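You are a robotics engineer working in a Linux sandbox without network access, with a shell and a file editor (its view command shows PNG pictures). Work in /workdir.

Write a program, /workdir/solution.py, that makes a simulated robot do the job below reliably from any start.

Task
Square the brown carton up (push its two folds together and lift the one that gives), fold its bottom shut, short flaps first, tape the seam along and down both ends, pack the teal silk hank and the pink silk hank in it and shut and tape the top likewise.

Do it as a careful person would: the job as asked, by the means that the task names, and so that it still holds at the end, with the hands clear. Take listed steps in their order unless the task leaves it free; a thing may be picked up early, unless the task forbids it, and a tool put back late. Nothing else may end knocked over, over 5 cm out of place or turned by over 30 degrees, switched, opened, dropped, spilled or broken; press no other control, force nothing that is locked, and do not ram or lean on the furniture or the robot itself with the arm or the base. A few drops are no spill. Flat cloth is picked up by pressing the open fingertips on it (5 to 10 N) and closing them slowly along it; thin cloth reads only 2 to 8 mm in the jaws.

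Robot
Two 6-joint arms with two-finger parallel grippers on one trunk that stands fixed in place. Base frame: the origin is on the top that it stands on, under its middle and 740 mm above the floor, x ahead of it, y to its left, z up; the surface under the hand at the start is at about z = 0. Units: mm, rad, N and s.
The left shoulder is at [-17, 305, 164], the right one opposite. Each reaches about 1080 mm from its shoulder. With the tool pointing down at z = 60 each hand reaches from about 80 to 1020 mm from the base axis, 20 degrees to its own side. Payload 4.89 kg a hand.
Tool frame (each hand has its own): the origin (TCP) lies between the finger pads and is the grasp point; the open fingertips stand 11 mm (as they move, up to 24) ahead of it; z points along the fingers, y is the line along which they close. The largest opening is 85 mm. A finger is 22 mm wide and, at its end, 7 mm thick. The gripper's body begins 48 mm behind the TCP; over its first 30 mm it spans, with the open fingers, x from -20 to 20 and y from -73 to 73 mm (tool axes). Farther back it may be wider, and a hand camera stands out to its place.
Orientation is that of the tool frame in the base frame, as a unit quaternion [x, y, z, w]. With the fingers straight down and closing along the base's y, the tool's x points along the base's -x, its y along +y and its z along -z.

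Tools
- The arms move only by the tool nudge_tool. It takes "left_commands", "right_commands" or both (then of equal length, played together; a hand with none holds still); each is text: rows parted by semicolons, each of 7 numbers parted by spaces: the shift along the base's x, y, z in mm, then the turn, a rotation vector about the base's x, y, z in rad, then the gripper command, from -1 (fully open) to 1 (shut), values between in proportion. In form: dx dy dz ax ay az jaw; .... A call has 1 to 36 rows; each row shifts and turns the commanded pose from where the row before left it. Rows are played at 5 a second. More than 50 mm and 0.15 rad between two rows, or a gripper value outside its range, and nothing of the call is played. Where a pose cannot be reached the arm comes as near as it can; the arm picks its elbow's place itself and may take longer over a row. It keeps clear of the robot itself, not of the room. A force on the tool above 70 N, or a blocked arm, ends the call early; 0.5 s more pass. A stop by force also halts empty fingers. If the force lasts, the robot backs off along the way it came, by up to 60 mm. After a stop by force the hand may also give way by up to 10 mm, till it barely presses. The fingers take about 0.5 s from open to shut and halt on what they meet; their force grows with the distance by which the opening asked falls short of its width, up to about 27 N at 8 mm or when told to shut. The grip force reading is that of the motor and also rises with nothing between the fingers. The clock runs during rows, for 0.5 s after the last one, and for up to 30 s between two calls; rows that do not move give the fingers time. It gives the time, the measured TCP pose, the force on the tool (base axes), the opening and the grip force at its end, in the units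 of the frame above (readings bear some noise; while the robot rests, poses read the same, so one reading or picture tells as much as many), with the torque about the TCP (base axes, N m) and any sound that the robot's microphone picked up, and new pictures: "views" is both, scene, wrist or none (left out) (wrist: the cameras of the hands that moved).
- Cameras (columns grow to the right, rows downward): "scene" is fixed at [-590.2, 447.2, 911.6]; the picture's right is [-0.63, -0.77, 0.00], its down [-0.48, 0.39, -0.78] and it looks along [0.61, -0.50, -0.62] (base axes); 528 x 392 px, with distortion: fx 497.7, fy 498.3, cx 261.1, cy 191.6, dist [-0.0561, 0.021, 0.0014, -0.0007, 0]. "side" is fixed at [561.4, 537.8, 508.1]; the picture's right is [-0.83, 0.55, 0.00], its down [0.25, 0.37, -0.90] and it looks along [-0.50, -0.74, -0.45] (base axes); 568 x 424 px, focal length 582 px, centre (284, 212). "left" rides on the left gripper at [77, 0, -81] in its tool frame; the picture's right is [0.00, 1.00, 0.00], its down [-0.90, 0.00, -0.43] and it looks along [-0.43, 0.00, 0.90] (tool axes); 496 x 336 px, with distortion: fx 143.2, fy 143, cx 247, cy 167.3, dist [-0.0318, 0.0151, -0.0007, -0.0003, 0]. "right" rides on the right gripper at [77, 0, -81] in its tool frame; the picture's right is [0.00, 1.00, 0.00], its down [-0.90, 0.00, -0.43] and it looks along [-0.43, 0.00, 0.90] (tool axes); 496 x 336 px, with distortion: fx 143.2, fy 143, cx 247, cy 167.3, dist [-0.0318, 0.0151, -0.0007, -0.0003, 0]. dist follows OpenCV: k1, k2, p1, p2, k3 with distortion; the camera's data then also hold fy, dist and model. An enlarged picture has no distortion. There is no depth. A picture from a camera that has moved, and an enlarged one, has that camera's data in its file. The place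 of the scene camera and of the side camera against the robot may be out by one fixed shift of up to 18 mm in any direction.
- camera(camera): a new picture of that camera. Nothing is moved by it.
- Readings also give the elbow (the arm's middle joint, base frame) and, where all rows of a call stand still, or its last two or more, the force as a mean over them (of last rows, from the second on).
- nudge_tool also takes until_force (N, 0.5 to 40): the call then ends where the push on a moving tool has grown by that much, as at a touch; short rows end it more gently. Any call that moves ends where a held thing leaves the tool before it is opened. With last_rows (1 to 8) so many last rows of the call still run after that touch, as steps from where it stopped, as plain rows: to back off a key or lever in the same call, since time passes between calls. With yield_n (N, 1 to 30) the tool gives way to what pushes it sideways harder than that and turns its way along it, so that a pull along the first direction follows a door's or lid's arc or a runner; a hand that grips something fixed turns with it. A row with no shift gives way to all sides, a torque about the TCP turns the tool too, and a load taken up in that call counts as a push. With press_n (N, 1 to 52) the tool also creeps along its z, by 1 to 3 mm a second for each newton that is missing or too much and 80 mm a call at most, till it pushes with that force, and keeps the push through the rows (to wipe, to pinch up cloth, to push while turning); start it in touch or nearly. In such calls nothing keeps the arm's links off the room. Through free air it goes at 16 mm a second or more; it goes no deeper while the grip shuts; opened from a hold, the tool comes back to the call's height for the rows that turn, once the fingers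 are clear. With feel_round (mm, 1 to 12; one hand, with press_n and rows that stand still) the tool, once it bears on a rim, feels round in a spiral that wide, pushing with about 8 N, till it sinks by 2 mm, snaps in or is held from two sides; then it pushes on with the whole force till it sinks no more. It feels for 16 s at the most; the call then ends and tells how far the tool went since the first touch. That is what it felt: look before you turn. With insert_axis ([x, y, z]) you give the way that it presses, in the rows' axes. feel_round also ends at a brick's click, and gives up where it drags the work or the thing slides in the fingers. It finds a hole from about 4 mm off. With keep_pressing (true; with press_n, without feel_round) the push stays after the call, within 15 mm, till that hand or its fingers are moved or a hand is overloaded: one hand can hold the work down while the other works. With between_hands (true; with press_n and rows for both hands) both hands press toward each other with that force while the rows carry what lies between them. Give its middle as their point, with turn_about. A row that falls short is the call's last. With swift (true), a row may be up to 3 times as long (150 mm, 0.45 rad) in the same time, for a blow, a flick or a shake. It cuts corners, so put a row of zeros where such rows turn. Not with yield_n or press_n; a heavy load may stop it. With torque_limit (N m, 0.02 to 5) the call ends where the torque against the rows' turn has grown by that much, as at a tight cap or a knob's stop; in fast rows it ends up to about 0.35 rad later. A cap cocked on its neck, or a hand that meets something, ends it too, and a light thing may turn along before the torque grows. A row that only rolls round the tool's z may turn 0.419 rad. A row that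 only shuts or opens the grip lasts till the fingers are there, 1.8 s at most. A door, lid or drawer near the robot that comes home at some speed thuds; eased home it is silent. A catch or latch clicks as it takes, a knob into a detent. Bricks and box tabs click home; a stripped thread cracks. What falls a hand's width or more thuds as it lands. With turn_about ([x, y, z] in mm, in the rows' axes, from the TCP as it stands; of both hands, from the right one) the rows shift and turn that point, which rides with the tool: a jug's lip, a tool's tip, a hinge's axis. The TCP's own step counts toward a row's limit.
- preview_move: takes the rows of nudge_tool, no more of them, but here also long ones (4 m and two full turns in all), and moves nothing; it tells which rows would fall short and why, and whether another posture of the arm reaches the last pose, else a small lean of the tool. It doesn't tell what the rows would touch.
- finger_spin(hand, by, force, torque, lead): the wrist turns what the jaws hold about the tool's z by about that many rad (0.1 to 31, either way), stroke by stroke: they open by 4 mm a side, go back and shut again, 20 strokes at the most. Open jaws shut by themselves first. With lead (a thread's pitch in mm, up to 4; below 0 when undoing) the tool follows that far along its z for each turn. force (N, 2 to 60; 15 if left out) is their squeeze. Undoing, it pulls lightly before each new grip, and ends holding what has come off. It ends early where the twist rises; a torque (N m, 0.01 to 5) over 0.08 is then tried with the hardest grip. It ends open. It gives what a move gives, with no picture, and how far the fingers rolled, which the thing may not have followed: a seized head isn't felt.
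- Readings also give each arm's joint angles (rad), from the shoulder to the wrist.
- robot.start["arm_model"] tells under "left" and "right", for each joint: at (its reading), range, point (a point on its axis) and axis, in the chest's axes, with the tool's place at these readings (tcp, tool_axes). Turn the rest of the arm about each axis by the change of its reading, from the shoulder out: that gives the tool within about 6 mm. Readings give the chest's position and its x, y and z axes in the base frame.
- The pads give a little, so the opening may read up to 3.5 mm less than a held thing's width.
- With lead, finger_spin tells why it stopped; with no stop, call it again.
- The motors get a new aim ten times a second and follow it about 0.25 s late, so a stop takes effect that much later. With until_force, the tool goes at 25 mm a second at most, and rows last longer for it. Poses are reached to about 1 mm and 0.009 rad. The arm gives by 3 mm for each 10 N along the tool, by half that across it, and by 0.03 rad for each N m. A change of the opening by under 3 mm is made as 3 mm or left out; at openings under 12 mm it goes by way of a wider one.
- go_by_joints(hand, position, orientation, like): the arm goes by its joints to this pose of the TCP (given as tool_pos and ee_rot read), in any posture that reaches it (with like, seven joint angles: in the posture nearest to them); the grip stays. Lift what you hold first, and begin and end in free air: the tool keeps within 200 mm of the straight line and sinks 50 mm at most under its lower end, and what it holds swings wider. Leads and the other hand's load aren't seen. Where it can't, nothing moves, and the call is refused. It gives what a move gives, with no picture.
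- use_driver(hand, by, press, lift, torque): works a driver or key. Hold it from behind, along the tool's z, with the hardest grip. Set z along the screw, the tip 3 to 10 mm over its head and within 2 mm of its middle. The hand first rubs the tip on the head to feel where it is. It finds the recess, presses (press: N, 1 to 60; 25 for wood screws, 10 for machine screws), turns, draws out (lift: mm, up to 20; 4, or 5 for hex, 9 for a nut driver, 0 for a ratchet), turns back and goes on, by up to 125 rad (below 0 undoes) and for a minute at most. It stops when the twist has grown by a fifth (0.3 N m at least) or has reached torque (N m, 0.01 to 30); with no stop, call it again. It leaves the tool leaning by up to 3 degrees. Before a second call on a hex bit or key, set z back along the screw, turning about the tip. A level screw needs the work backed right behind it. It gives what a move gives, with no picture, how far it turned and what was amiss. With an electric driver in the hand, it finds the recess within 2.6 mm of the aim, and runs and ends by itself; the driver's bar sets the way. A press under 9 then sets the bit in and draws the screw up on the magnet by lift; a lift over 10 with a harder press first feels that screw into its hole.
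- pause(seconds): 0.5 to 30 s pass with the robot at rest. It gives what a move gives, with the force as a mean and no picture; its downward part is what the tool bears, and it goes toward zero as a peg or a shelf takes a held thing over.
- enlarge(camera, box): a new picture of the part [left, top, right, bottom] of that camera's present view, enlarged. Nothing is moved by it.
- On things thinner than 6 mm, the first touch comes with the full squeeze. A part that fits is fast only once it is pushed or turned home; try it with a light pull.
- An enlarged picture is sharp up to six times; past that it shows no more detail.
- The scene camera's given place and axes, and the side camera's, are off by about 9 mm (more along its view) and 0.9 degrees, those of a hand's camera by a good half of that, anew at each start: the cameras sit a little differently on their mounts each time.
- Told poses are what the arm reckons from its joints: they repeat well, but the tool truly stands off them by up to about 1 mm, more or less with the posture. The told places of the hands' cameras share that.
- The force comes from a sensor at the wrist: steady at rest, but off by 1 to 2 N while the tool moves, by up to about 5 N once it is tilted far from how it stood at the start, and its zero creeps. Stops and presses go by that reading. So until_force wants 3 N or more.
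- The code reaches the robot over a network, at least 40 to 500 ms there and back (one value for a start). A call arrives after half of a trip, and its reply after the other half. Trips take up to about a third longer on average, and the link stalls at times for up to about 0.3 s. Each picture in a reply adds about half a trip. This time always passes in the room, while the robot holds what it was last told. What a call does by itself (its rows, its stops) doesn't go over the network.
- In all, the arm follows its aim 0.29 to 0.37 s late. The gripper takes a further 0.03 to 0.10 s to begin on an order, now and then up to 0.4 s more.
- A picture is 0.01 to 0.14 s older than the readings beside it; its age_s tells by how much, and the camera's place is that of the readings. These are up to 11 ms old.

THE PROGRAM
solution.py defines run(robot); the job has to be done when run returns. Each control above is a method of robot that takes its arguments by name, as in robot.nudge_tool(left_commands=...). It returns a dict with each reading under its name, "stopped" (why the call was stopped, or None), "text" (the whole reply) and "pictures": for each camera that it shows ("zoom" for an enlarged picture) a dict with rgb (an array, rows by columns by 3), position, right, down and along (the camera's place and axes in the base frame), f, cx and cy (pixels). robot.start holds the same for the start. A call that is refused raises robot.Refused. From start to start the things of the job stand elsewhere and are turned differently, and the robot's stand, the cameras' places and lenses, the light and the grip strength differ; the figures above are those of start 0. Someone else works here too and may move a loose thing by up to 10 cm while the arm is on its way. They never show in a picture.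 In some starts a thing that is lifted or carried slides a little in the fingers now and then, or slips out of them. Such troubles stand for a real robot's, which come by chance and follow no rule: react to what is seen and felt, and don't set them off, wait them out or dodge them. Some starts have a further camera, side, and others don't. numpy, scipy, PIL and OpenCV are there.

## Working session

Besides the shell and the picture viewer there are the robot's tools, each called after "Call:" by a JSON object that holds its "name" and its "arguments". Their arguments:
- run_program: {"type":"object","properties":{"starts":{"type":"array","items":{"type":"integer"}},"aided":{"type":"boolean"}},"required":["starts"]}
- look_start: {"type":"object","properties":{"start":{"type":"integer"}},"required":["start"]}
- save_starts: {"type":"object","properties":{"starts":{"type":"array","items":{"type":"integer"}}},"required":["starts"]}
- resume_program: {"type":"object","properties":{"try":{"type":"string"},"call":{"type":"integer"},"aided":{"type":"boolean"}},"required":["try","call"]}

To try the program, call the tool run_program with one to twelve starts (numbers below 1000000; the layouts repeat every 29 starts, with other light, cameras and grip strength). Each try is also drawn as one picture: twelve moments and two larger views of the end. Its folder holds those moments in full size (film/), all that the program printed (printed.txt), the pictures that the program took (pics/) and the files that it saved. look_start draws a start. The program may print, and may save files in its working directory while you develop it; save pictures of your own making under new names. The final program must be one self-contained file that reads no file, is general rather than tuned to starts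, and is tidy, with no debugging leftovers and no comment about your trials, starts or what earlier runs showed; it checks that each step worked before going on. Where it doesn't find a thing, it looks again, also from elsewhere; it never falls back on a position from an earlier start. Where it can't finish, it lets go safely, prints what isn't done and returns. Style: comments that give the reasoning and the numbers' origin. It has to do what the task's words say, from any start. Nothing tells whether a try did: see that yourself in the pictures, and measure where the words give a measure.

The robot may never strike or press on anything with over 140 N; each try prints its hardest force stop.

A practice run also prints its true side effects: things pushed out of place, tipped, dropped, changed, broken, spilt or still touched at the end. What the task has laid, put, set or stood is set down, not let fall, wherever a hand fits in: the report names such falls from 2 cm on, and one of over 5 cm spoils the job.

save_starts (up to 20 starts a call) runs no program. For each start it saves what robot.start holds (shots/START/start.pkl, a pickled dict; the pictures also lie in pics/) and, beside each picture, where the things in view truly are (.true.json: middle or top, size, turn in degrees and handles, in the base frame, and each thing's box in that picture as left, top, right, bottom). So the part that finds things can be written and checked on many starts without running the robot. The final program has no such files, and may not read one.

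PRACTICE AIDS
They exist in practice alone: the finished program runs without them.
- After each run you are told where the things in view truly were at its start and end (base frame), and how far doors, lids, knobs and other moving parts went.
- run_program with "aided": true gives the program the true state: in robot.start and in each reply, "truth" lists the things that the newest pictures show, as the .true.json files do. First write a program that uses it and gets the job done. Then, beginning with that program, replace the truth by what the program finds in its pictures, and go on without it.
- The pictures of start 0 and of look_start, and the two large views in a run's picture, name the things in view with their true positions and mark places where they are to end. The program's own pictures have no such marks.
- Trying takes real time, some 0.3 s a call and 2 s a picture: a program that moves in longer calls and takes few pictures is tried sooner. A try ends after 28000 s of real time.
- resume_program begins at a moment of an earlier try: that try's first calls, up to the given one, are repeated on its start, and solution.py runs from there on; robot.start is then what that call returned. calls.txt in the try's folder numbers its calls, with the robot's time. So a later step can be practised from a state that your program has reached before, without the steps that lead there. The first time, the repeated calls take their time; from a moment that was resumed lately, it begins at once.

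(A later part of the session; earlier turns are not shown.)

```bash
cd /workdir; W=140 src/show | head -120
```

```text
== runs/061_start11
0#1 1#19 2#35
  near#71 NONE FLAT [429, -126, -73] err[-4.0, 1.8, 0.0] s0.35 d1.0 lw=2
  TROUBLE#71 Trouble('the carton has moved') [('open_carton', 1141), ('square', 1192)]
  near#80 NONE FLAT [427, -126, -73] err[-5.3, 1.4, 0.4] s0.28 d0.8 lw=2
  near#97 NONE TUBE [434, -122, -77, 84] err[0.8, 5.3, -4.1] s0.49 d0.7 lw=82
  near#112 NONE BOTTOM.open [432, -121, -72, 90, 6, 5, -1, -1] err[-0.4, 0.5, 0.2] s0.49 d0.6 
  TROUBLE#112 Trouble('the carton has moved') [('open_carton', 1145), ('centre_carton', 1234)]
  near#121 NONE BOTTOM.open [432, -121, -72, 90, 6, 5, 0, -2] err[-0.4, 0.7, 0.1] s0.51 d0.6  3#129 4#150
  grip#178 [-201.9   32.4    0.8   44.2]
  grip#181 [-201.8   32.     1.4   44. ]
  look#188  BOTTOM.shut [456, 5, 2, 90, 77, 78, 79, 90] err[-2.6, -0.6, -0.1] s0.70 d0.2 
     vivid [0.23, 0.39, 0.4, 0.39, 0.38, 0.37]
     vivid [0.27, 0.26, 0.25, 0.25, 0.26, 0.27]
     vivid [0.27, 0.3, 0.33, 0.35, 0.36, 0.35]
     vivid [0.32, 0.3, 0.31, 0.31, 0.31, 0.3]
   taped [np.float64(1.0), np.float64(1.0), np.float64(1.0), np.float64(1.0)] 5#192 6#227
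  look#231 NONE teal hank [187, 112, -30, 33] err[-1.5, -1.3, -1.8] s0.38 d0.6 
  look#235 NONE teal hank [187, 112, -29, 33] err[-1.6, -1.3, -0.8] s0.40 d0.4 
  look#257 NONE teal hank [189, 113, -26, 33] err[-0.3, 0.2, 1.6] s0.36 d0.6 
  near#260 NONE teal hank [189, 113, -29, 37] err[0.5, 0.0, -0.7] s0.45 d0.8 
  TROUBLE#260 Trouble('the teal hank has moved') [('pack', 1430)]
  look#269 NONE teal hank [188, 112, -29, 34] err[-1.3, -0.5, -0.8] s0.31 d0.7 
  look#273 NONE teal hank [187, 112, -29, 33] err[-1.7, -1.2, -0.8] s0.36 d0.4 
  look#295 NONE teal hank [188, 111, -29, 34] err[-0.8, -1.6, -0.9] s0.34 d0.7 
  near#298 NONE teal hank [189, 113, -28, 37] err[0.2, 0.0, -0.5] s0.44 d0.8 
  look#309 NONE teal hank [486, 2, 91, 35] err[-2.5, 0.1, 1.9] s0.29 d0.7 
  look#312 NONE teal hank [486, 2, 90, 34] err[-2.6, -0.3, 0.8] s0.33 d0.5 
  look#330  teal hank [486, 0, 89, 33] err[-2.7, -1.6, 0.2] s0.55 d1.4 
  look#333 NONE teal hank [486, 1, 91, 35] err[-3.1, -0.8, 1.7] s0.30 d0.6  7#333
  look#341 NONE pink hank [227, 187, -28, 34] err[-0.6, -2.0, -0.4] s0.34 d0.7 
  look#346 NONE pink hank [227, 187, -28, 33] err[-0.9, -2.0, -0.4] s0.38 d0.4 
  look#368 NONE pink hank [227, 187, -28, 34] err[-0.6, -2.4, -0.4] s0.36 d0.7 
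  near#371 NONE pink hank [226, 189, -27, 32] err[-1.5, -0.4, 0.7] s0.42 d0.8 
  TROUBLE#371 Trouble('the pink hank has moved') [('pack', 1430)]
  look#381 NONE pink hank [228, 188, -26, 34] err[-0.2, -1.3, 2.5] s0.43 d0.6 
  look#386 NONE pink hank [227, 187, -28, 34] err[-0.9, -2.2, -0.3] s0.38 d0.4 
  look#408 NONE pink hank [227, 187, -28, 33] err[-0.6, -2.4, -0.4] s0.34 d0.7 
  near#411 NONE pink hank [226, 189, -27, 33] err[-1.6, -0.1, 0.9] s0.41 d0.8 
  look#422 NONE pink hank [433, 4, 89, 36] err[-2.8, -0.0, -1.2] s0.43 d0.6 
  look#425 NONE pink hank [434, 4, 90, 35] err[-1.6, -0.2, 0.4] s0.29 d0.5 
  look#443  pink hank [434, 4, 90, 35] err[-2.3, -0.3, -0.3] s0.58 d1.3 
  look#446 NONE pink hank [434, 3, 90, 37] err[-2.3, -0.7, -0.2] s0.40 d0.6  8#446 9#470
  grip#484 [-199.9   32.4    0.3   45.1]
  grip#487 [-200.6   32.1    2.2   44.5]
     vivid [0.26, 0.39, 0.4, 0.4, 0.38, 0.37]
     vivid [0.32, 0.31, 0.31, 0.31, 0.29, 0.28]
     vivid [0.25, 0.29, 0.33, 0.35, 0.36, 0.36]
     vivid [0.32, 0.31, 0.3, 0.29, 0.28, 0.29]
   taped [np.float64(1.0), np.float64(1.0), np.float64(1.0), np.float64(1.0)] 10#498 11#516 12#534
END 551 1162s 
== runs/061_start2
0#1
  look#19  LEAFLET [490, -243, -98] err[-4.3, -0.6, 0.7] s0.78 d0.4 
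  look#19  GUN [215, -539, -1] err[-4.9, -1.1, 0.5] s0.82 d0.8  1#19
  look#35 NONE LEAFLET [624, 320, -90] err[-2.3, -5.0, 0.5] s1.00 d316.2  2#39
  near#46 NONE FLAT [167, -176, -85] err[3.3, -2.2, -0.6] s0.49 d0.5 lw=2
  TROUBLE#46 Trouble('the carton has moved') [('open_carton', 1137), ('pull_carton_out', 1160)]
  near#55 NONE FLAT [166, -176, -85] err[3.1, -1.9, -0.6] s0.49 d0.5 lw=2
  near#83 NONE FLAT [430, -124, -72] err[-1.5, -0.1, -0.4] s0.46 d1.2 lw=2
  TROUBLE#83 Trouble('the carton has moved') [('open_carton', 1141), ('square', 1192)]
  near#92 NONE FLAT [427, -124, -72] err[-4.8, -0.1, 0.3] s0.39 d0.7 lw=2
  look#105  TUBE [434, -126, -72, 82] err[0.5, -0.4, -0.3] s0.66 d0.3 lw=81
  near#109 NONE TUBE [438, -127, -71, 82] err[5.0, -1.6, 1.2] s0.45 d0.7 lw=81 3#131 4#151
  grip#179 [-202.4   33.4    1.7   45.4]
  grip#182 [-202.1   32.9    1.3   45. ]
     vivid [0.28, 0.39, 0.4, 0.39, 0.38, 0.36]
     vivid [-0.01, 0.0, -0.01, -0.0, -0.01, -0.01]
     vivid [0.19, 0.24, 0.29, 0.3, 0.32, 0.31]
     vivid [0.2, 0.2, 0.18, 0.19, 0.19, 0.2]
   taped [np.float64(1.0), np.float64(0.0), np.float64(1.0), np.float64(1.0)]
  look#197  GUN [522, -451, -69] err[0.4, -0.2, 1.2] s0.69 d0.4 
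  TROUBLE#206 Dropped('the right hand lost what it held') [('seal', 1344), ('tape', 1376)]
     vivid [0.32, 0.39, 0.39, 0.39, 0.38, 0.35]
     vivid [-0.01, -0.01, -0.01, -0.01, -0.0, -0.0]
     vivid [0.17, 0.24, 0.28, 0.3, 0.32, 0.31]
     vivid [0.18, 0.18, 0.19, 0.2, 0.21, 0.21]
   taped [np.float64(1.0), np.float64(0.0), np.float64(1.0), np.float64(1.0)]
  look#219  GUN [569, -229, -51] err[1.6, -1.8, 0.2] s0.66 d0.4 
  grip#246 [-202.1   33.1    1.2   45.3]
  grip#249 [-202.8   33.     1.6   44.8]
     vivid [0.28, 0.38, 0.39, 0.39, 0.37, 0.36]
     vivid [-0.01, -0.01, -0.01, -0.01, -0.01, -0.0]
     vivid [0.21, 0.24, 0.28, 0.31, 0.32, 0.31]
     vivid [0.19, 0.18, 0.19, 0.19, 0.19, 0.2]
   taped [np.float64(1.0), np.float64(0.0), np.float64(1.0), np.float64(1.0)]
  grip#274 [-202.1   33.7   -0.    41.8]
  grip#277 [-201.7   33.2   -1.1   41.9]
     vivid [0.27, 0.39, 0.4, 0.39, 0.38, 0.36]
     vivid [-0.01, -0.01, -0.01, -0.0, -0.01, -0.01]
     vivid [0.19, 0.25, 0.28, 0.3, 0.33, 0.31]
     vivid [0.2, 0.17, 0.19, 0.19, 0.19, 0.19]
   taped [np.float64(1.0), np.float64(0.0), np.float64(1.0), np.float64(1.0)]
  TROUBLE#301 Dropped('the right hand lost what it held') [('seal', 1344), ('tape', 1376)]
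  look#309 NONE GUN [387, 189, -178] err[-252.2, 299.7, -100.0] s0.34 d3.0 
  look#312 NONE GUN [470, 126, -227] err[-169.2, 236.7, -148.6] s0.09 d1.5 
  look#330 NONE GUN [575, -24, 12] err? s0.11 d2.6 
  TROUBLE#330 Trouble('the gun is nowhere to be seen') [('seal', 1343), ('drag_gun', 1086)]
  look#335 NONE GUN [653, -106, -77] err[13.0, 5.4, 0.7] s0.26 d0.6 
  look#338 NONE GUN [564, 62, 109] err[-75.5, 172.8, -173.2] s0.11 d0.7 
  look#356 NONE GUN [562, -30, 9] err? s0.12 d2.9 
  TROUBLE#356 Trouble('the gun is nowhere to be seen') [('seal', 1343), ('drag_gun', 1086)]
  look#361 NONE GUN [652, -106, -78] err[12.8, 5.2, 0.4] s0.27 d0.6 
  look#364 NONE GUN [564, 63, 109] err[-75.6, 173.9, -173.4] s0.09 d0.8 
  look#382 NONE GUN [581, -20, 14] err? s0.12 d2.3 
  TROUBLE#382 Trouble('the gun is nowhere to be seen') [('seal', 1343), ('drag_gun', 1086)]
  look#387 NONE GUN [652, -106, -78] err[12.6, 5.3, 0.3] s0.25 d0.6 
  look#390 NONE GUN [567, 62, 107] err[-72.2, 173.5, -174.6] s0.12 d0.8 
  look#408 NONE GUN [570, -33, 7] err? s0.12 d3.1 
  TROUBLE#408 Trouble('the gun is nowhere to be seen') [('seal', 1343), ('drag_gun', 1086)]
Could not tape the bottom: the gun is nowhere to be seen. Not done: tape the bottom, turn the carton over, pack the teal hank, pack the pink
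END 411 884s 
== runs/061_start4
0#1 1#19 2#35
  near#86 NONE FLAT [428, -124, -72] err[-3.4, 1.0, -0.2] s0.31 d1.0 lw=2
  TROUBLE#86 Trouble('the carton has moved') [('open_carton', 1141), ('square', 1192)]
  look#108  TUBE [432, -129, -72, 81] err[-0.1, -0.0, -0.0] s0.69 d0.3 lw=80
  near#112 NONE TUBE [433, -126, -74, 85] err[0.7, 3.2, -1.5] s0.35 d0.8 lw=80 3#135 4#155
     vivid [0.33, 0.39, 0.39, 0.39, 0.38, 0.37]
     vivid [0.27, 0.25, 0.24, 0.24, 0.24, 0.26]
```

```bash
cd /workdir/src && ls -la && wc -l p?_*.py dev*.py && cat p1_base.py
```

```text
total 136
drwxr-xr-x 2 agent agent  4096 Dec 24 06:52 .
drwxr-xr-x 9 agent agent  4096 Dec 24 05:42 ..
-rw-r--r-- 1 agent agent  5293 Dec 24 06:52 dev.py
-rw-r--r-- 1 agent agent  4018 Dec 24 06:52 dev2.py
-rwxr-xr-x 1 agent agent   117 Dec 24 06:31 dr
-rwxr-xr-x 1 agent agent   224 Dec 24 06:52 drall
-rw-r--r-- 1 agent agent  1897 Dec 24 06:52 dry.py
-rw-r--r-- 1 agent agent     0 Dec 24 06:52 e.py
-rw-r--r-- 1 agent agent   361 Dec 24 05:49 ed.py
-rw-r--r-- 1 agent agent   491 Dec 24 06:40 ends.py
-rwxr-xr-x 1 agent agent   254 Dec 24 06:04 mk
-rw-r--r-- 1 agent agent  1852 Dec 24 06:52 off.py
-rw-r--r-- 1 agent agent 14381 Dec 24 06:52 p1_base.py
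-rw-r--r-- 1 agent agent  5114 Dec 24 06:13 p2_cam.py
-rw-r--r-- 1 agent agent 16214 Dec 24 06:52 p3_see.py
-rw-r--r-- 1 agent agent 10218 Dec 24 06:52 p4_cell.py
-rw-r--r-- 1 agent agent 27188 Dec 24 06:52 p5_job.py
-rwxr-xr-x 1 agent agent   247 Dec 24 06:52 show
-rw-r--r-- 1 agent agent  2644 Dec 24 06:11 tv.py
  358 p1_base.py
  102 p2_cam.py
  327 p3_see.py
  197 p4_cell.py
  528 p5_job.py
   82 dev.py
   64 dev2.py
 1658 total
"""Makes up a flat carton, tapes its bottom, packs two silk hanks and tapes the top.

Units are mm, N and degrees, in the robot's base frame. Sizes of things were measured on the
things themselves; where they lie is always taken from the hand cameras.
"""
import re
from collections import namedtuple
from contextlib import contextmanager, suppress

import cv2
import numpy as np
from scipy.ndimage import map_coordinates
from scipy.optimize import least_squares, minimize
from scipy.spatial.transform import Rotation

# ----------------------------------------------------------------------------------------------
# Geometry
# ----------------------------------------------------------------------------------------------

X, Y, Z = np.eye(3)
HANDS = ("left", "right")


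class Trouble(Exception):
    """A step did not work."""


class Dropped(Trouble):
    """What a hand carried has slipped out of it."""


class Pose(namedtuple("Pose", "p R w")):
    """A hand's TCP, its axes (as columns) and its opening."""

    def by(self, shift):
        return Pose(self.p + shift, self.R, self.w)

    def at_height(self, z):
        return Pose(level(self.p) + z * Z, self.R, self.w)

    def open(self, w):
        return Pose(self.p, self.R, w)


class Place(namedtuple("Place", "c yaw")):
    """A spot on the table and a heading."""

    @property
    def axes(self):
        return heading(self.yaw)

    def toward(self, other, k):
        return Place(self.c + k * (other.c - self.c), self.yaw + k * wrap(other.yaw - self.yaw))

    def near(self, other, distance, degrees):
        return norm(self.c - other.c) < distance and abs(wrap(self.yaw - other.yaw)) < degrees


def vec(*values):
    return np.array(values, float)


def norm(v):
    return float(np.linalg.norm(v))


def unit(v):
    return np.asarray(v, float) / norm(v)


def level(p):
    """The point of the table under p."""
    return vec(p[0], p[1], 0)


def sin(degrees):
    return np.sin(np.radians(degrees))


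def cos(degrees):
    return np.cos(np.radians(degrees))


def wrap(degrees, period=360):
    return (degrees + period / 2) % period - period / 2


def turn(axis, degrees):
    return Rotation.from_rotvec(unit(axis) * np.radians(degrees)).as_matrix()


def turn_between(before, after):
    """The rotation vector (rad) that takes one set of axes to the other."""
    return Rotation.from_matrix(after @ before.T).as_rotvec()


def heading(yaw):
    """The level direction at this yaw, and the one to its left."""
    return vec(cos(yaw), sin(yaw), 0), vec(-sin(yaw), cos(yaw), 0)


def yaw_of(v):
    return float(np.degrees(np.arctan2(v[1], v[0])))


def frame(z, x):
    """Tool axes with the fingers along z and the camera's side as near to x as can be."""
    z = unit(z)
    x = unit(x - (x @ z) * z)
    return np.column_stack([x, np.cross(z, x), z])


def leaning(toward, degrees, camera_side):
    """Tool axes with the fingers pointing down and by so many degrees toward a level direction."""
    return frame(-Z * cos(degrees) + toward * sin(degrees), camera_side)


def tip_length(w):
    """How far the fingertips stand ahead of the TCP: 23 shut, 10 open, on a circle's arc between."""
    return 10 + 13 * np.sqrt(max(0.0, 1 - (w / 88) ** 2))


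def tip_drop(R, w):
    """How far the lowest corner of the fingertips (22 x 7 each) lies under the TCP."""
    return max(-(R @ vec(x, y, tip_length(w) + 1))[2] for x in (-11, 11) for y in (-w / 2 - 7, w / 2 + 7))


# ----------------------------------------------------------------------------------------------
# The arms
# ----------------------------------------------------------------------------------------------

# Link lengths, joint ranges and the right arm's foot are those of robot.start["arm_model"];
# the left arm is its mirror image.
FOOT = vec(60, -420, 164)
MIRROR = np.diag([1.0, -1.0, 1.0])
JOINT_MIN = vec(-2.967, -1.658, 0.035, -1.152, -2.967, -3.054)
JOINT_MAX = vec(2.967, 1.955, 2.862, 4.765, 2.967, 3.054)
FLANGE = np.array([[-1.0, 0, 0], [0, 0, 1], [0, 1, 0]])


def about(axis, angle):
    """A turn by angle (rad) about the x, y or z axis (0, 1, 2)."""
    i, j = (axis + 1) % 3, (axis + 2) % 3
    R = np.eye(3)
    R[i, i] = R[j, j] = np.cos(angle)
    R[j, i], R[i, j] = np.sin(angle), -np.sin(angle)
    return R


def forward(hand, q):
    """The corners of an arm's skeleton from its foot to the TCP, and the tool's axes."""
    swing = about(2, q[0])
    upper = swing @ about(1, q[1])
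    fore = upper @ about(1, q[2])
    wrist = fore @ about(1, -q[3])
    R = wrist @ about(0, -q[4]) @ about(1, q[5]) @ FLANGE
    side = swing[:, 1]
    points = np.cumsum([FOOT, 138 * side, 425 * upper[:, 2], -131 * side, 392 * fore[:, 2], 127 * side,
                        100 * wrist[:, 0], 242 * R[:, 2]], axis=0)
    return (points @ MIRROR, MIRROR @ R @ MIRROR) if hand == "left" else (points, R)


def inverse(hand, pose):
    """The joint angles for a pose in the posture that the arms start in, or None if there are none."""
    p, R = (MIRROR @ pose.p, MIRROR @ pose.R @ MIRROR) if hand == "left" else pose[:2]
    wrist = p - 242 * R[:, 2] - FOOT
    out = np.hypot(wrist[0], wrist[1])
    if out < 135:
        return None
    q1 = wrap(np.arctan2(wrist[1], wrist[0]) - np.arcsin(134 / out), 2 * np.pi)
    rest = about(2, -q1) @ R @ FLANGE.T
    pitch = np.arctan2(-rest[0, 1], -rest[2, 1])
    reach = about(2, -q1) @ wrist - 100 * about(1, pitch)[:, 0]
    bend = (reach[0] ** 2 + reach[2] ** 2 - 425 ** 2 - 392 ** 2) / (2 * 425 * 392)
    if abs(bend) > 1:
        return None
    q3 = np.arccos(bend)
    q2 = np.arctan2(reach[0], reach[2]) - np.arctan2(392 * np.sin(q3), 425 + 392 * bend)
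    q = vec(q1, q2, q3, (q2 + q3 - pitch + 1.33) % (2 * np.pi) - 1.33,
            np.arccos(np.clip(rest[1, 1], -1, 1)), np.arctan2(-rest[1, 0], rest[1, 2]))
    return q if joint_room(q) > 0.02 else None


def joint_room(q):
    return min((q - JOINT_MIN).min(), (JOINT_MAX - q).min())


def arm_rods(hand, q, w):
    """The arm as rods with round ends, rows of (end, end, radius): foot, shoulder, upper arm,
    elbow, forearm, three for the wrist and gripper, the camera, and two for each finger."""
    (foot, shoulder, elbow, fore, w0, w1, w2, tcp), R = forward(hand, q)
    side, x, y, z = unit(shoulder - foot), *R.T
    rods = [(foot - 130 * Z, foot + 30 * Z, 66), (foot, shoulder + 20 * side, 62), (shoulder, elbow, 50),
            (elbow + 20 * side, fore, 60), (fore, w0, 42), (w0 - 15 * side, w1, 42),
            (w1 - 20 * unit(w2 - w1), w2, 42), (w2 - 20 * z, tcp - 105 * z, 40),
            (tcp + 40 * x - 105 * z, tcp + 85 * x - 97 * z, 22)]
    for s in (-y, y):
        rods += [(tcp + s * (w / 2 + 12) - 32 * z, tcp + 45 * s - 70 * z, 19),
                 (tcp + s * (w / 2 + 4) + (tip_length(w) - 8) * z, tcp + s * (w / 2 + 6) - 20 * z, 9)]
    return np.array([np.r_[a, b, r] for a, b, r in rods])


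def rod_points(rods, count=21):
    along = np.linspace(0, 1, count)[None, :, None]
    points = rods[:, None, :3] * (1 - along) + rods[:, None, 3:6] * along
    return points.reshape(-1, 3), np.repeat(rods[:, 6], count)


def rod_gap(rods, others):
    """The least distance between two sets of rods."""
    points, radii = rod_points(rods)
    span = others[:, 3:6] - others[:, :3]
    offset = points[:, None] - others[:, :3]
    along = np.clip((offset * span).sum(2) / ((span * span).sum(1) + 1e-9), 0, 1)
    return (np.linalg.norm(offset - along[..., None] * span, axis=2) - others[:, 6] - radii[:, None]).min()


# The fixed surroundings: the table's edges, the wall behind it and the post between the arms.
TABLE_MIN, TABLE_MAX = vec(-60, -900), vec(740, 510)
POST = np.array([[0, 0, 0, 0, 0, 1200, 35.0]])


def room(hand, pose, obstacles=POST):
    """How much room (mm) an arm has in this pose: to the wall, the table, itself and the given
    rods. Nearness to a joint's end or to the stretched wrist counts as lack of room too."""
    q = inverse(hand, pose)
    if q is None:
        return -1000.0
    rods = arm_rods(hand, q, pose.w)
    return min(230 * joint_room(q), 170 * (q[4] - 0.26),
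               (TABLE_MAX[0] + 2 - rods[:, [0, 3]].max(1) - rods[:, 6]).min(),
               (rods[1:9][:, [2, 5]].min(1) - rods[1:9, 6]).min(),
               rod_gap(rods[5:], rods[:3]), rod_gap(rods[7:], rods[4:5]), rod_gap(rods[2:], obstacles))


FAST = {"step": 48, "swing": 0.145}  # just under what nudge_tool allows in a row


class Arms:
    """Turns waypoints into rows for nudge_tool and keeps track of what the hands were told."""

    def __init__(self, robot):
        self.robot = robot
        self.reading = robot.pause(seconds=0.5)
        self.told = {hand: self.pose(hand) for hand in HANDS}
        self.rows = []
        self.least_opening = {}  # for a hand that carries something: below this, it is gone
        self.heard = ""

    def pose(self, hand):
        return Pose(np.array(self.reading[hand + "_tool_pos"], float),
                    Rotation.from_quat(self.reading[hand + "_ee_rot"]).as_matrix(),
                    min(85.0, self.reading[hand + "_gripper_width"]))

    def force(self, hand):
        return np.array(self.reading[hand + "_wrist_force"], float)

    def rods(self, hand):
        q = np.delete(self.reading[hand + "_joint angles"], 2)  # the third reading is a dummy
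        return arm_rods(hand, q, self.pose(hand).w)

    def queue(self, left=None, right=None, step=30.0, swing=0.12, rest=0, between=None):
        """Plans a way through the waypoints, both hands in step, by at most step (mm) and swing (rad)
        a row, and a rest of so many rows. It is played with the next move, since every call costs time."""
        between = between or self.straight
        ways = {hand: [way] if isinstance(way, Pose) else list(way)
                for hand, way in zip(HANDS, (left, right)) if way is not None}
        last = dict(self.told)
        for row in self.rows:
            last.update(row)
        for k in range(max(map(len, ways.values()))):
            goal = {hand: way[min(k, len(way) - 1)] for hand, way in ways.items()}
            count = 1
            while True:
                part = [{hand: between(hand, last[hand], goal[hand], i / count) for hand in ways}
                        for i in range(count + 1)]
                excess = max(max(norm(b[hand].p - a[hand].p) / step, norm(turn_between(a[hand].R, b[hand].R)) / swing)
                             for a, b in zip(part, part[1:]) for hand in ways)
                if excess < 1.001:
                    break
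                count = max(count + 1, int(count * excess))
            self.rows, last = self.rows + part[1:], goal
        self.rows += [last] * rest

    def move(self, left=None, right=None, step=30.0, swing=0.12, rest=0, **options):
        """Goes straight through the waypoints. Returns False where until_force ended it."""
        self.queue(left, right, step, swing, rest)
        return self.play(**options)

    def travel(self, left=None, right=None):
        """Goes through free air by the joints, which never winds the wrist up to its stop."""
        self.queue(left, right, rest=2, between=self.by_joints, **FAST)
        moved = list(self.rows[-1])
        self.play()
        # A stop leaves the robot's aim about 1.5 mm off what it reads; at rest in the air they agree.
        self.adopt(moved)

    @staticmethod
    def straight(hand, a, b, k):
        R = Rotation.from_rotvec(k * turn_between(a.R, b.R)).as_matrix() @ a.R
        return Pose(a.p + k * (b.p - a.p), R, a.w + k * (b.w - a.w))

    @staticmethod
    def by_joints(hand, a, b, k):
        qa, qb = inverse(hand, a), inverse(hand, b)
        if qa is None or qb is None:
            raise Trouble(f"the {hand} hand cannot reach {np.round(b.p)}")
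        points, R = forward(hand, qa + k * (qb - qa))
        return Pose(points[-1], R, a.w + k * (b.w - a.w))

    def adopt(self, hands):
        """Takes the measured pose as the one from which the next rows count."""
        for hand in hands:
            self.told[hand] = self.pose(hand).open(self.told[hand].w)

    def play(self, **options):
        rows, self.rows = self.rows, []
        for row in rows:
            for hand, pose in row.items():
                if inverse(hand, pose) is None:
                    raise Trouble(f"the {hand} hand cannot reach {np.round(pose.p)}")
        while rows:
            part, rows, wanted = rows[:36], rows[36:], dict(self.told)
            commands = {hand + "_commands": "; ".join(self.row_text(hand, row.get(hand, self.told[hand])) for row in part)
                        for hand in HANDS if any(hand in row for row in part)}
            self.reading = self.robot.nudge_tool(**commands, **options)
            text, stop = self.reading["text"], self.reading["stopped"]
            self.heard += " ".join(re.findall(r"heard:.*", text))
            self.adopt(hand for hand in HANDS if f"{hand} hand out of reach" in text)
            touched = bool(stop) and "as was asked" in stop
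            if stop:
                self.adopt(part[0] if touched else HANDS)
            self.check_loads()
            if touched:
                return False
            if stop and "held thing left" not in stop:
                raise Trouble(f"the robot stopped: {stop}")
            if stop:
                # Fingers that only pressed on something give this stop as they lift off. It
                # slackens both hands, so both are sent on to where they were meant to be.
                number = re.search(r"row (\d+)", stop)
                played = min(max(int(number.group(1)) - 1, 1), len(part)) if number else len(part)
                for row in part[:played]:
                    wanted.update(row)
                self.queue(**wanted)
                rows, self.rows = self.rows + part[played:] + rows, []
        return True

    def row_text(self, hand, pose):
        last, self.told[hand] = self.told[hand], pose
        numbers = (*(pose.p - last.p), *turn_between(last.R, pose.R), np.clip(1 - pose.w / 42.5, -1, 1))
        return "%.3f %.3f %.3f %.5f %.5f %.5f %.4f" % numbers

    def check_loads(self):
        for hand, least in list(self.least_opening.items()):
            if self.pose(hand).w < least:
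                del self.least_opening[hand]
                raise Dropped(f"the {hand} hand lost what it held")
```

```bash
cd /workdir/src && cat p2_cam.py p3_see.py
```

```text
# ----------------------------------------------------------------------------------------------
# The hand cameras
# ----------------------------------------------------------------------------------------------

# Where a camera is meant to sit in its tool's frame, and its right, down and viewing axes.
CAMERA_AT = vec(77, 0, -81)
CAMERA_AXES = np.column_stack([Y, unit(vec(-0.9, 0, -0.43)), unit(vec(-0.43, 0, 0.9))])


class View:
    """A picture without lens distortion, and the place of the camera that took it."""

    def __init__(self, picture, hand, pose):
        self.hand, self.pose = hand, pose
        self.focal = vec(picture["f"], picture.get("fy", picture["f"]))
        self.centre = vec(picture["cx"], picture["cy"]) - 0.5  # OpenCV counts from a pixel's middle
        self.rgb = np.ascontiguousarray(picture["rgb"])
        self.size = self.rgb.shape[1::-1]
        if picture.get("dist") is not None:
            K = np.array([[self.focal[0], 0, self.centre[0]], [0, self.focal[1], self.centre[1]], [0, 0, 1]])
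            maps = cv2.initUndistortRectifyMap(K, np.array(picture["dist"], float), None, K, self.size, cv2.CV_32F)
            self.rgb = cv2.remap(self.rgb, *maps, cv2.INTER_CUBIC, borderMode=cv2.BORDER_REPLICATE)
        self.told_eye = np.array(picture["position"], float)
        self.told_axes = np.column_stack([picture[name] for name in ("right", "down", "along")])
        self.correct(np.zeros(6))

    def correct(self, mount):
        """Allows for a camera that is shifted (mm) and turned (degrees) on its mount."""
        self.eye = self.told_eye + self.told_axes @ mount[:3]
        self.axes = self.told_axes @ Rotation.from_rotvec(np.radians(mount[3:])).as_matrix()

    @property
    def pixels(self):
        return np.dstack(np.meshgrid(*map(range, self.size)))

    def project(self, points):
        local = (np.asarray(points) - self.eye) @ self.axes
        return self.centre + self.focal * local[..., :2] / np.maximum(local[..., 2:], 5.0)

    def rays(self, pixels):
        flat = (np.asarray(pixels, float) - self.centre) / self.focal
        rays = flat @ self.axes[:, :2].T + self.axes[:, 2]
        return rays / np.linalg.norm(rays, axis=-1, keepdims=True)

    def at_height(self, pixels, z):
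        rays = self.rays(pixels)
        return self.eye + rays * (z - self.eye[2]) / np.minimum(rays[..., 2:], -1e-3)


def matched_corners(views):
    """Pairs of views, with the pixels at which both show the same details."""
    sift = cv2.SIFT_create(contrastThreshold=0.015)
    found = []
    for view in views:
        grey = cv2.createCLAHE(2.0, (4, 4)).apply(cv2.cvtColor(view.rgb, cv2.COLOR_RGB2GRAY))
        keys, marks = sift.detectAndCompute(grey, None)
        found.append((view, np.array([key.pt for key in keys]) - 0.25, marks))
    pairs = []
    for i, (a, pixels_a, marks_a) in enumerate(found):
        for b, pixels_b, marks_b in found[:i]:
            good = [(best.queryIdx, best.trainIdx) for best, second in cv2.BFMatcher().knnMatch(marks_a, marks_b, k=2)
                    if best.distance < 0.8 * second.distance]
            if good:
                in_a, in_b = np.transpose(good)
                pairs.append((a, pixels_a[in_a], b, pixels_b[in_b]))
    return pairs


def ray_misses(a, pixels_a, b, pixels_b):
    """By how many pixels two views' rays to the same details miss each other, and how far off they meet."""
    rays_a, rays_b, base = a.rays(pixels_a), b.rays(pixels_b), b.eye - a.eye
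    plane_a, plane_b, cross = np.cross(base, rays_a), np.cross(base, rays_b), np.cross(rays_a, rays_b)
    miss = cross @ base / np.sqrt((plane_a ** 2).sum(1) + (plane_b ** 2).sum(1))
    depth = np.minimum((plane_a * cross).sum(1), (plane_b * cross).sum(1)) / ((cross ** 2).sum(1) + 1e-12)
    return miss * a.focal[0], depth


def camera_mounts(views):
    """How each hand camera really sits on its mount (stated: about 5 mm and 0.5 degrees off, more
    along its view). Only with the right mounts do all views' rays to one detail meet."""
    pairs = matched_corners(views)
    spread, mounts = np.tile([4, 4, 8, 0.5, 0.5, 0.5], 2), np.zeros(12)

    def misses(mounts, pairs):
        for view in views:
            view.correct(mounts.reshape(2, 6)[HANDS.index(view.hand)])
        return [ray_misses(*pair) for pair in pairs]

    for gate, noise in ((8, 1.0), (2, 0.4), (1, 0.2)):  # pixels; wrong matches are weeded out by stages
        kept = []
        for (a, in_a, b, in_b), (miss, depth) in zip(pairs, misses(mounts, pairs)):
            good = (abs(miss) < gate) & (depth > 170)  # anything nearer is the hand itself
            if good.sum() >= 4:
                kept.append((a, in_a[good], b, in_b[good]))
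        if len(kept) < len(views):
            raise Trouble("the hand cameras show too little to be measured in")
        mounts = least_squares(lambda m: np.concatenate([miss for miss, _ in misses(m, kept)] + [0.1 * m / spread]),
                               mounts, loss="cauchy", f_scale=noise, x_scale=spread).x
    misses(mounts, [])
    return dict(zip(HANDS, mounts.reshape(2, 6)))


# ----------------------------------------------------------------------------------------------
# Finding things: a model of convex parts is moved until its outline lies on the thing's outline
# ----------------------------------------------------------------------------------------------

def ramp(value, low, high):
    return np.clip((value - low) / (high - low), 0, 1)


def hues(view):
    """Red over green and green over blue, as shares, so that shade does not change them."""
    r, g, b = np.moveaxis(cv2.GaussianBlur(view.rgb.astype(np.float32), (0, 0), 0.7), 2, 0)
    return (r - g) / (r + g + 10), (g - b) / (g + b + 10)


# Each of these gives 1 for a thing's colour and 0 for others. Red over green is about -0.17 for
# the table, 0.02 for paper, 0.13 for card, 0.5 for the gun's red and the pink hank and -0.7 for
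# the teal one; green over blue is 0.1 for the table, 0.2 for card and 0.5 for the tape.
def card_colour(red, yellow):
    return ramp(red, -0.04, 0.06)


def paper_colour(red, yellow):
    return ramp(red, -0.09, -0.02)


def gun_colour(red, yellow):
    vivid = np.maximum(ramp(red, 0.2, 0.3), ramp(yellow, 0.3, 0.4))
    return ramp(red, -0.02, 0.1) * ramp(yellow, -0.15, -0.05) * (0.5 + 0.5 * vivid)


def teal_colour(red, yellow):
    return ramp(-red, 0.2, 0.4) * ramp(-yellow, -0.15, -0.08)


def pink_colour(red, yellow):
    return ramp(red, 0.1, 0.3) * ramp(-yellow, -0.04, 0.1)


def outlines(view, parts):
    """For each convex part, its corners in the picture and the order of those on its outline."""
    corners = [view.project(part) for part in parts]
    return [(c, cv2.convexHull(c.astype(np.float32), returnPoints=False)[:, 0]) for c in corners]


def silhouette(view, parts, shrink=1):
    mask = np.zeros((view.size[1] // shrink, view.size[0] // shrink), np.uint8)
    for corners, order in outlines(view, parts):
        points = np.clip((corners[order] + 0.5) / shrink - 0.5, -1e4, 1e4)
        cv2.fillConvexPoly(mask, np.round(points * 8).astype(np.int32), 1, shift=3)
    return mask


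def hidden_by(view, rods):
    """The pixels that the arms cover."""
    mask = np.zeros(view.size[::-1], np.uint8)
    ring = np.array([heading(yaw)[0] for yaw in range(0, 360, 30)])
    for point, radius in zip(*rod_points(rods, 9)):
        offset = point - view.eye
        if offset @ view.axes[:, 2] > 0 and norm(offset) > 1.3 * radius + 5:
            radius = (radius + 3) / np.sqrt(1 - ((radius + 3) / norm(offset)) ** 2)
            disc = view.project(point + radius * ring @ frame(offset, view.axes[:, 0] + 0.01).T)
            cv2.fillConvexPoly(mask, cv2.convexHull(np.clip(disc, -1e4, 1e4).astype(np.int32)), 1)
    # The camera's own gripper is too near for that. Its links and palm lie within 78 of the
    # tool's axis and over 24 behind the TCP, in a plane 20 toward the camera.
    eye, rays = (view.eye - view.pose.p) @ view.pose.R, view.rays(view.pixels) @ view.pose.R
    crossing = eye + rays * (20 - eye[0]) / np.minimum(rays[..., :1], -1e-3)
    return (mask > 0) | (crossing[..., 2] < -24) & (abs(crossing[..., 1]) < 78)


class Sight:
    """What one view says about one thing: 1 where it shows the thing's colour, -1 where it shows
    another, and 0 where it cannot tell because an arm is in the way or no bare table is behind."""

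    def __init__(self, view, colour, lookalikes=()):
        self.view = view
        ground = view.at_height(view.pixels, 0)[..., :2]
        self.known = ((ground > TABLE_MIN + 8) & (ground < TABLE_MAX - 8)).all(2) & ~view.hidden
        self.known &= silhouette(view, lookalikes) == 0
        self.score = ((2 * colour(*hues(view)) - 1) * self.known).astype(np.float32)
        width, height = view.size[0] // 2, view.size[1] // 2
        self.coarse = cv2.resize(self.score[:2 * height, :2 * width], (width, height), interpolation=cv2.INTER_AREA)

    def edges(self, parts, reach):
        """Points on the model's outline, as (corner, next corner, share between them), their outward
        normals, and how many pixels out the thing's edge lies (nan if there is none in reach)."""
        spots, normals, first, everything = [], [], 0, []
        for corners, order in outlines(self.view, parts):
            for i, j in zip(order, np.roll(order, -1)):
                span = corners[j] - corners[i]
                count = min(int(norm(span) / 5 + 0.7), 150)
                spots += [(first + i, first + j, (k + 0.5) / count) for k in range(count)]
                normals += [vec(span[1], -span[0]) / (norm(span) + 1e-9)] * count
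            first += len(corners)
            everything.append(corners)
        spots, normals = np.reshape(spots, (-1, 3)), np.reshape(normals, (-1, 2))
        points = on_outline(np.vstack(everything), spots)
        keep = ((sample(silhouette(self.view, parts), points + 2.5 * normals) < 0.3)
                & (sample(self.known, points + 3 * normals) > 0.9) & (sample(self.known, points - 3 * normals) > 0.9))
        spots, normals, points = spots[keep], normals[keep], points[keep]
        steps = np.arange(-reach, reach + 0.1, 0.25)
        rise = 0
        for gap in (0.7, 2.0):
            inner, outer = (sample(self.score, points[:, None] + (steps + side)[:, None] * normals[:, None])
                            for side in (-gap, gap))
            rise = rise + (inner - outer) * (outer != 0) * (inner != 0)
        best = np.argmax(rise - 0.5 * abs(steps) / reach, axis=1)
        found = np.where(rise[np.arange(len(best)), best] > 1.0, steps[best], np.nan)
        return spots, normals, points + found[:, None] * normals, found


def on_outline(corners, spots):
    i, j, share = spots[:, 0].astype(int), spots[:, 1].astype(int), spots[:, 2:]
    return corners[i] * (1 - share) + corners[j] * share


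def sample(image, pixels):
    return map_coordinates(image, [pixels[..., 1], pixels[..., 0]], float, order=1)


def coverage(sights, parts):
    return sum(float((silhouette(sight.view, parts, 2) * sight.coarse).sum()) for sight in sights)


def settle(sights, model, numbers, steps):
    """Shifts and turns the model by ever smaller steps for as long as it covers more of the colour."""
    best = coverage(sights, model(numbers))
    for step in steps:
        moved = True
        while moved:
            moved = False
            for change in np.vstack([np.eye(3), -np.eye(3)]) * step * vec(1, 1, 0.5):
                trial = np.r_[numbers[:3] + change, numbers[3:]]
                score = coverage(sights, model(trial))
                if score > best:
                    best, numbers, moved = score, trial, True
    return best, numbers


Fit = namedtuple("Fit", "numbers share doubt merit")


def fit_outline(sights, model, numbers, spread):
    """Gauss-Newton on the outline. numbers are x, y, yaw and then the model's own, which are known
    beforehand within spread. Tells what share of the outline lies on an edge, the doubt left in
    the place (mm, a degree counting as two), and a merit by which rival fits are compared."""
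    before, trust = numbers, np.r_[1e-5, 1e-5, 1e-5, 4 / np.square(spread)]
    for reach in (16, 10, 7, 5, 4, 3, 3):
        parts = model(numbers)
        shapes = [np.vstack(parts)] + [np.vstack(model(numbers + 0.1 * change)) for change in np.eye(len(numbers))]
        normal, pull, offsets = np.diag(trust), trust * (before - numbers), []
        for sight in sights:
            spots, normals, _, offset = sight.edges(parts, reach)
            offsets.append(offset)
            seen = np.isfinite(offset)
            out = np.array([(on_outline(sight.view.project(shape), spots) * normals).sum(1) for shape in shapes])
            slope = (out[1:] - out[0])[:, seen] / 0.1
            weighted = slope / (1 + (offset[seen] * 4 / reach) ** 2)
            normal, pull = normal + weighted @ slope.T, pull + weighted @ offset[seen]
        numbers = numbers + np.linalg.solve(normal, pull)
    offsets = np.concatenate(offsets)
    doubt = norm(np.sqrt(np.diag(np.linalg.inv(normal))[:3]) * vec(1, 1, 2))
    share = (abs(offsets) < 2).sum() / max(len(offsets), 12)
    return Fit(numbers, share, doubt, coverage(sights, model(numbers)) * (1 + share))


def likely_spots(sights, height, size):
    """The three spots of the table over which the views agree best on seeing the colour."""
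    x, y = np.meshgrid(*[np.arange(low, high, 8.0) for low, high in zip(TABLE_MIN, TABLE_MAX)])
    points = np.dstack([x, y, np.full_like(x, height)])
    votes = np.array([sample(sight.score, sight.view.project(points)) for sight in sights])
    votes = cv2.GaussianBlur(np.maximum(votes.sum(0), 0) / np.maximum((votes != 0).sum(0), 1), (0, 0), size / 24)
    spots = []
    for _ in range(3):
        spots.append(points.reshape(-1, 3)[votes.argmax()])
        votes[np.linalg.norm(points - spots[-1], axis=2) < size] = -1
    return spots


# ---- The things' models, about their own middle on the table

HALF_LENGTH, HALF_WIDTH, WALL, BOARD, FLAP = 114, 79, 91, 4, 76  # the carton, from outside


def block(x, y, z):
    return np.array([(a, b, c) for a in x for b in y for c in z], float)


def drum(middle, radius, low, high):
    return np.array([middle + radius * heading(yaw)[0] + z * Z for yaw in range(0, 360, 15) for z in (low, high)])


def leaflet_parts():
    """A sheet on a card of 428 x 306 that leans back by 30 degrees."""
    return [block((-214, 214), (0, 3), (0, 306)) @ turn(X, -30.3).T + vec(0, -98.5, 1)]


def hank_parts(height):
    return [np.array([(s * x, 24 * k * cos(a), height + 21 * k * sin(a)) for s in (-1, 1)
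                      for x, k in ((42, 1), (56, 0.8), (65, 0.4)) for a in range(0, 360, 30)])]


def gun_parts():
    """The roll of tape and the handle, about the roll's middle; the nose lies toward +x."""
    return [drum(0 * X, 53.8, 6, 54), block((-189, -58), (-36.5, -15.5), (16, 42))]


def flat_parts():
    """The flat carton, about the middle of the wall that lies underneath."""
    return [np.vstack([block((-108, 261), (-121, 121), (1, 9)), block((40,), (-121, 121), (12,))])]


def tube_parts(angle):
    """The opened carton on its side, with the end walls at this angle."""
    corners = block((-HALF_LENGTH, HALF_LENGTH), (-121.5, 121.5), (-HALF_WIDTH, HALF_WIDTH))
    return [corners @ np.array([X, Y, (cos(angle), 0, sin(angle))]) + HALF_WIDTH * sin(angle) * Z]


def box_parts(top, angle=90, long_left=90, long_right=90, short_near=90, short_far=90):
    """The standing carton with the flaps at its upper end folded in by these angles."""
    parts = [block((-HALF_LENGTH, HALF_LENGTH), (-HALF_WIDTH, HALF_WIDTH), (0, top - 3))]
    for inward, hinge, half, fold in ((-Y, vec(0, 77, top - 2), 108, long_left), (Y, vec(0, -77, top - 2), 108, long_right),
                                      (X, vec(-112, 0, top - 6), 73, short_near), (-X, vec(112, 0, top - 6), 73, short_far)):
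        axes = np.array([sin(fold) * inward + cos(fold) * Z, (inward[1], inward[0], 0), sin(fold) * Z - cos(fold) * inward])
        parts.append(hinge + block((0, FLAP), (-half, half), (-2, 2)) @ axes)
    return [part @ np.array([X, (cos(angle), sin(angle), 0), Z]) for part in parts]


def on_end_parts():
    """The carton standing on an end wall, its open flaps toward +x."""
    return [block((-47.5, 121.5), (-HALF_WIDTH, HALF_WIDTH), (0, 2 * HALF_LENGTH))]


# own: the model's own numbers and spread: how well they are known; period: the turn that leaves its outline the same.
Model = namedtuple("Model", "parts colour own spread period", defaults=((), (), 180))


def placed(model):
    return lambda numbers: [part @ about(2, np.radians(numbers[2])).T + level(numbers) for part in model.parts(*numbers[3:])]


def locate(sights, model, guess, anywhere=True):
    """The best fit of the model: at the guess if it fits there, else near it, else anywhere."""
    shape, numbers = placed(model), np.r_[guess.c[:2], guess.yaw, model.own]
    fits = []
    for steps in ((), (40, 20, 10, 5)):
        fits.append(fit_outline(sights, shape, settle(sights, shape, numbers, steps)[1], model.spread))
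        if not anywhere or fits[-1].share > 0.85 and fits[-1].doubt < 3:
            return fits[-1]
    corners = np.vstack(model.parts(*model.own))
    starts = [np.r_[spot[:2], guess.yaw + yaw, model.own]
              for spot in likely_spots(sights, corners[:, 2].mean(), np.ptp(corners[:, 1]))
              for yaw in np.arange(10, model.period, 20) - model.period / 2]
    starts.sort(key=lambda numbers: -coverage(sights, shape(numbers)))
    settled = sorted((settle(sights, shape, numbers, (32, 16, 8, 4)) for numbers in starts[:5]), key=lambda s: -s[0])
    fits += [fit_outline(sights, shape, numbers, model.spread) for _, numbers in settled[:2]]
    return max(fits, key=lambda fit: fit.merit)


def standing(top, long, short):
    return Model(lambda *own: box_parts(top, *own), card_colour, (90, long, long, short, short), (3, 8, 8, 8, 8))


LEAFLET = Model(leaflet_parts, paper_colour)
GUN = Model(gun_parts, gun_colour, period=360)
HANKS = {"teal hank": Model(hank_parts, teal_colour, (27,), (8,)), "pink hank": Model(hank_parts, pink_colour, (27,), (8,))}
FLAT = Model(flat_parts, card_colour)
TUBE = Model(tube_parts, card_colour, (81,), (6,))
ON_END = Model(on_end_parts, card_colour)

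# One end of the standing carton: its height once shut, and its shapes on the way there. A crease
# keeps about 0.6 of what it was bent beyond 13 degrees, which gives the angles that flaps rest at.
End = namedtuple("End", "top open short_in long_in shut")
BOTTOM, TOP = [End(top, *(standing(top, *folds) for folds in ((splay, 0), (splay, 88), (46, 88), (90, 90))))
               for top, splay in ((169, 0), (95, -33))]
UPRIGHT = standing(TOP.top, 0, 0)


# ---- The gun in the hand

# The gun's own axes: x toward the nose, z along the roller (up, as it lies), from the roller's middle.
ROLL = vec(-104.2, 59.2, 0)
RING = ROLL + 26 * Z + 36.5 * np.array([heading(yaw)[0] for yaw in range(0, 360, 4)])  # the roll's black core
GUN_GRIP = vec(-200, 33.3, 2, 38)  # the TCP on the handle, and the fingers' lean toward the nose


def dark_lines(view):
    red = cv2.GaussianBlur(np.log(view.rgb[..., 0] + np.float32(8)), (0, 0), 0.6)
    return np.minimum(cv2.morphologyEx(red, cv2.MORPH_BLACKHAT, np.ones((7, 7), np.uint8)), 0.8)


def grip_on_gun(view):
    """Where the fingers hold the gun now, as in GUN_GRIP. Between the flat pads it can slide two
    ways and pivot; all three show in the ellipse that the roll's black core makes in the picture."""
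    lines = dark_lines(view)

    def lightness(grip, image):
        return -sample(image, view.project(view.pose.p + (RING - grip[:3]) @ leaning(X, grip[3], X) @ view.pose.R.T)).mean()

    blurred = [cv2.GaussianBlur(lines, (0, 0), size) for size in (3, 1.5, 0.7)]
    starts = [GUN_GRIP + (along, 0, up, pivot) for along in range(-24, 25, 8) for up in range(-16, 17, 8)
              for pivot in range(-24, 25, 4)]
    fits = []
    for grip in sorted(starts, key=lambda grip: lightness(grip, blurred[0]))[:3]:
        for image in blurred:
            fit = minimize(lightness, grip, image, "Nelder-Mead", tol=0.02, bounds=GUN_GRIP[:, None] + np.outer((35, 8, 25, 30), (-1, 1)),
                           options={"initial_simplex": grip + np.vstack([np.zeros(4), 2 * np.eye(4)])})
            grip = fit.x
        fits.append(fit)
    best = min(fits, key=lambda fit: fit.fun)
    if best.fun > -0.15:
        raise Trouble("the gun sits badly in the fingers")
    return best.x


# ---- Laid tape

def taped_share(view, start, stop, across):
    """What share of a line on the carton has tape on it and 10 mm to either side. Tape is more
    vivid than the card beside it, in the light as in the shade."""
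    line = np.linspace(start, stop, 16)[:, None]
    vivid = cv2.GaussianBlur(sum(hues(view)), (0, 0), 1.5)
    left, right, beside = (np.median(sample(vivid, view.project(line + np.outer(offsets, across))), axis=1)
                           for offsets in (range(4, 15), range(-14, -3), (*range(-60, -44), *range(45, 61))))
    print('     vivid', (np.minimum(left, right) - beside).round(2).tolist()[::3])
    return np.mean(np.minimum(left, right) - beside > 0.05)
```

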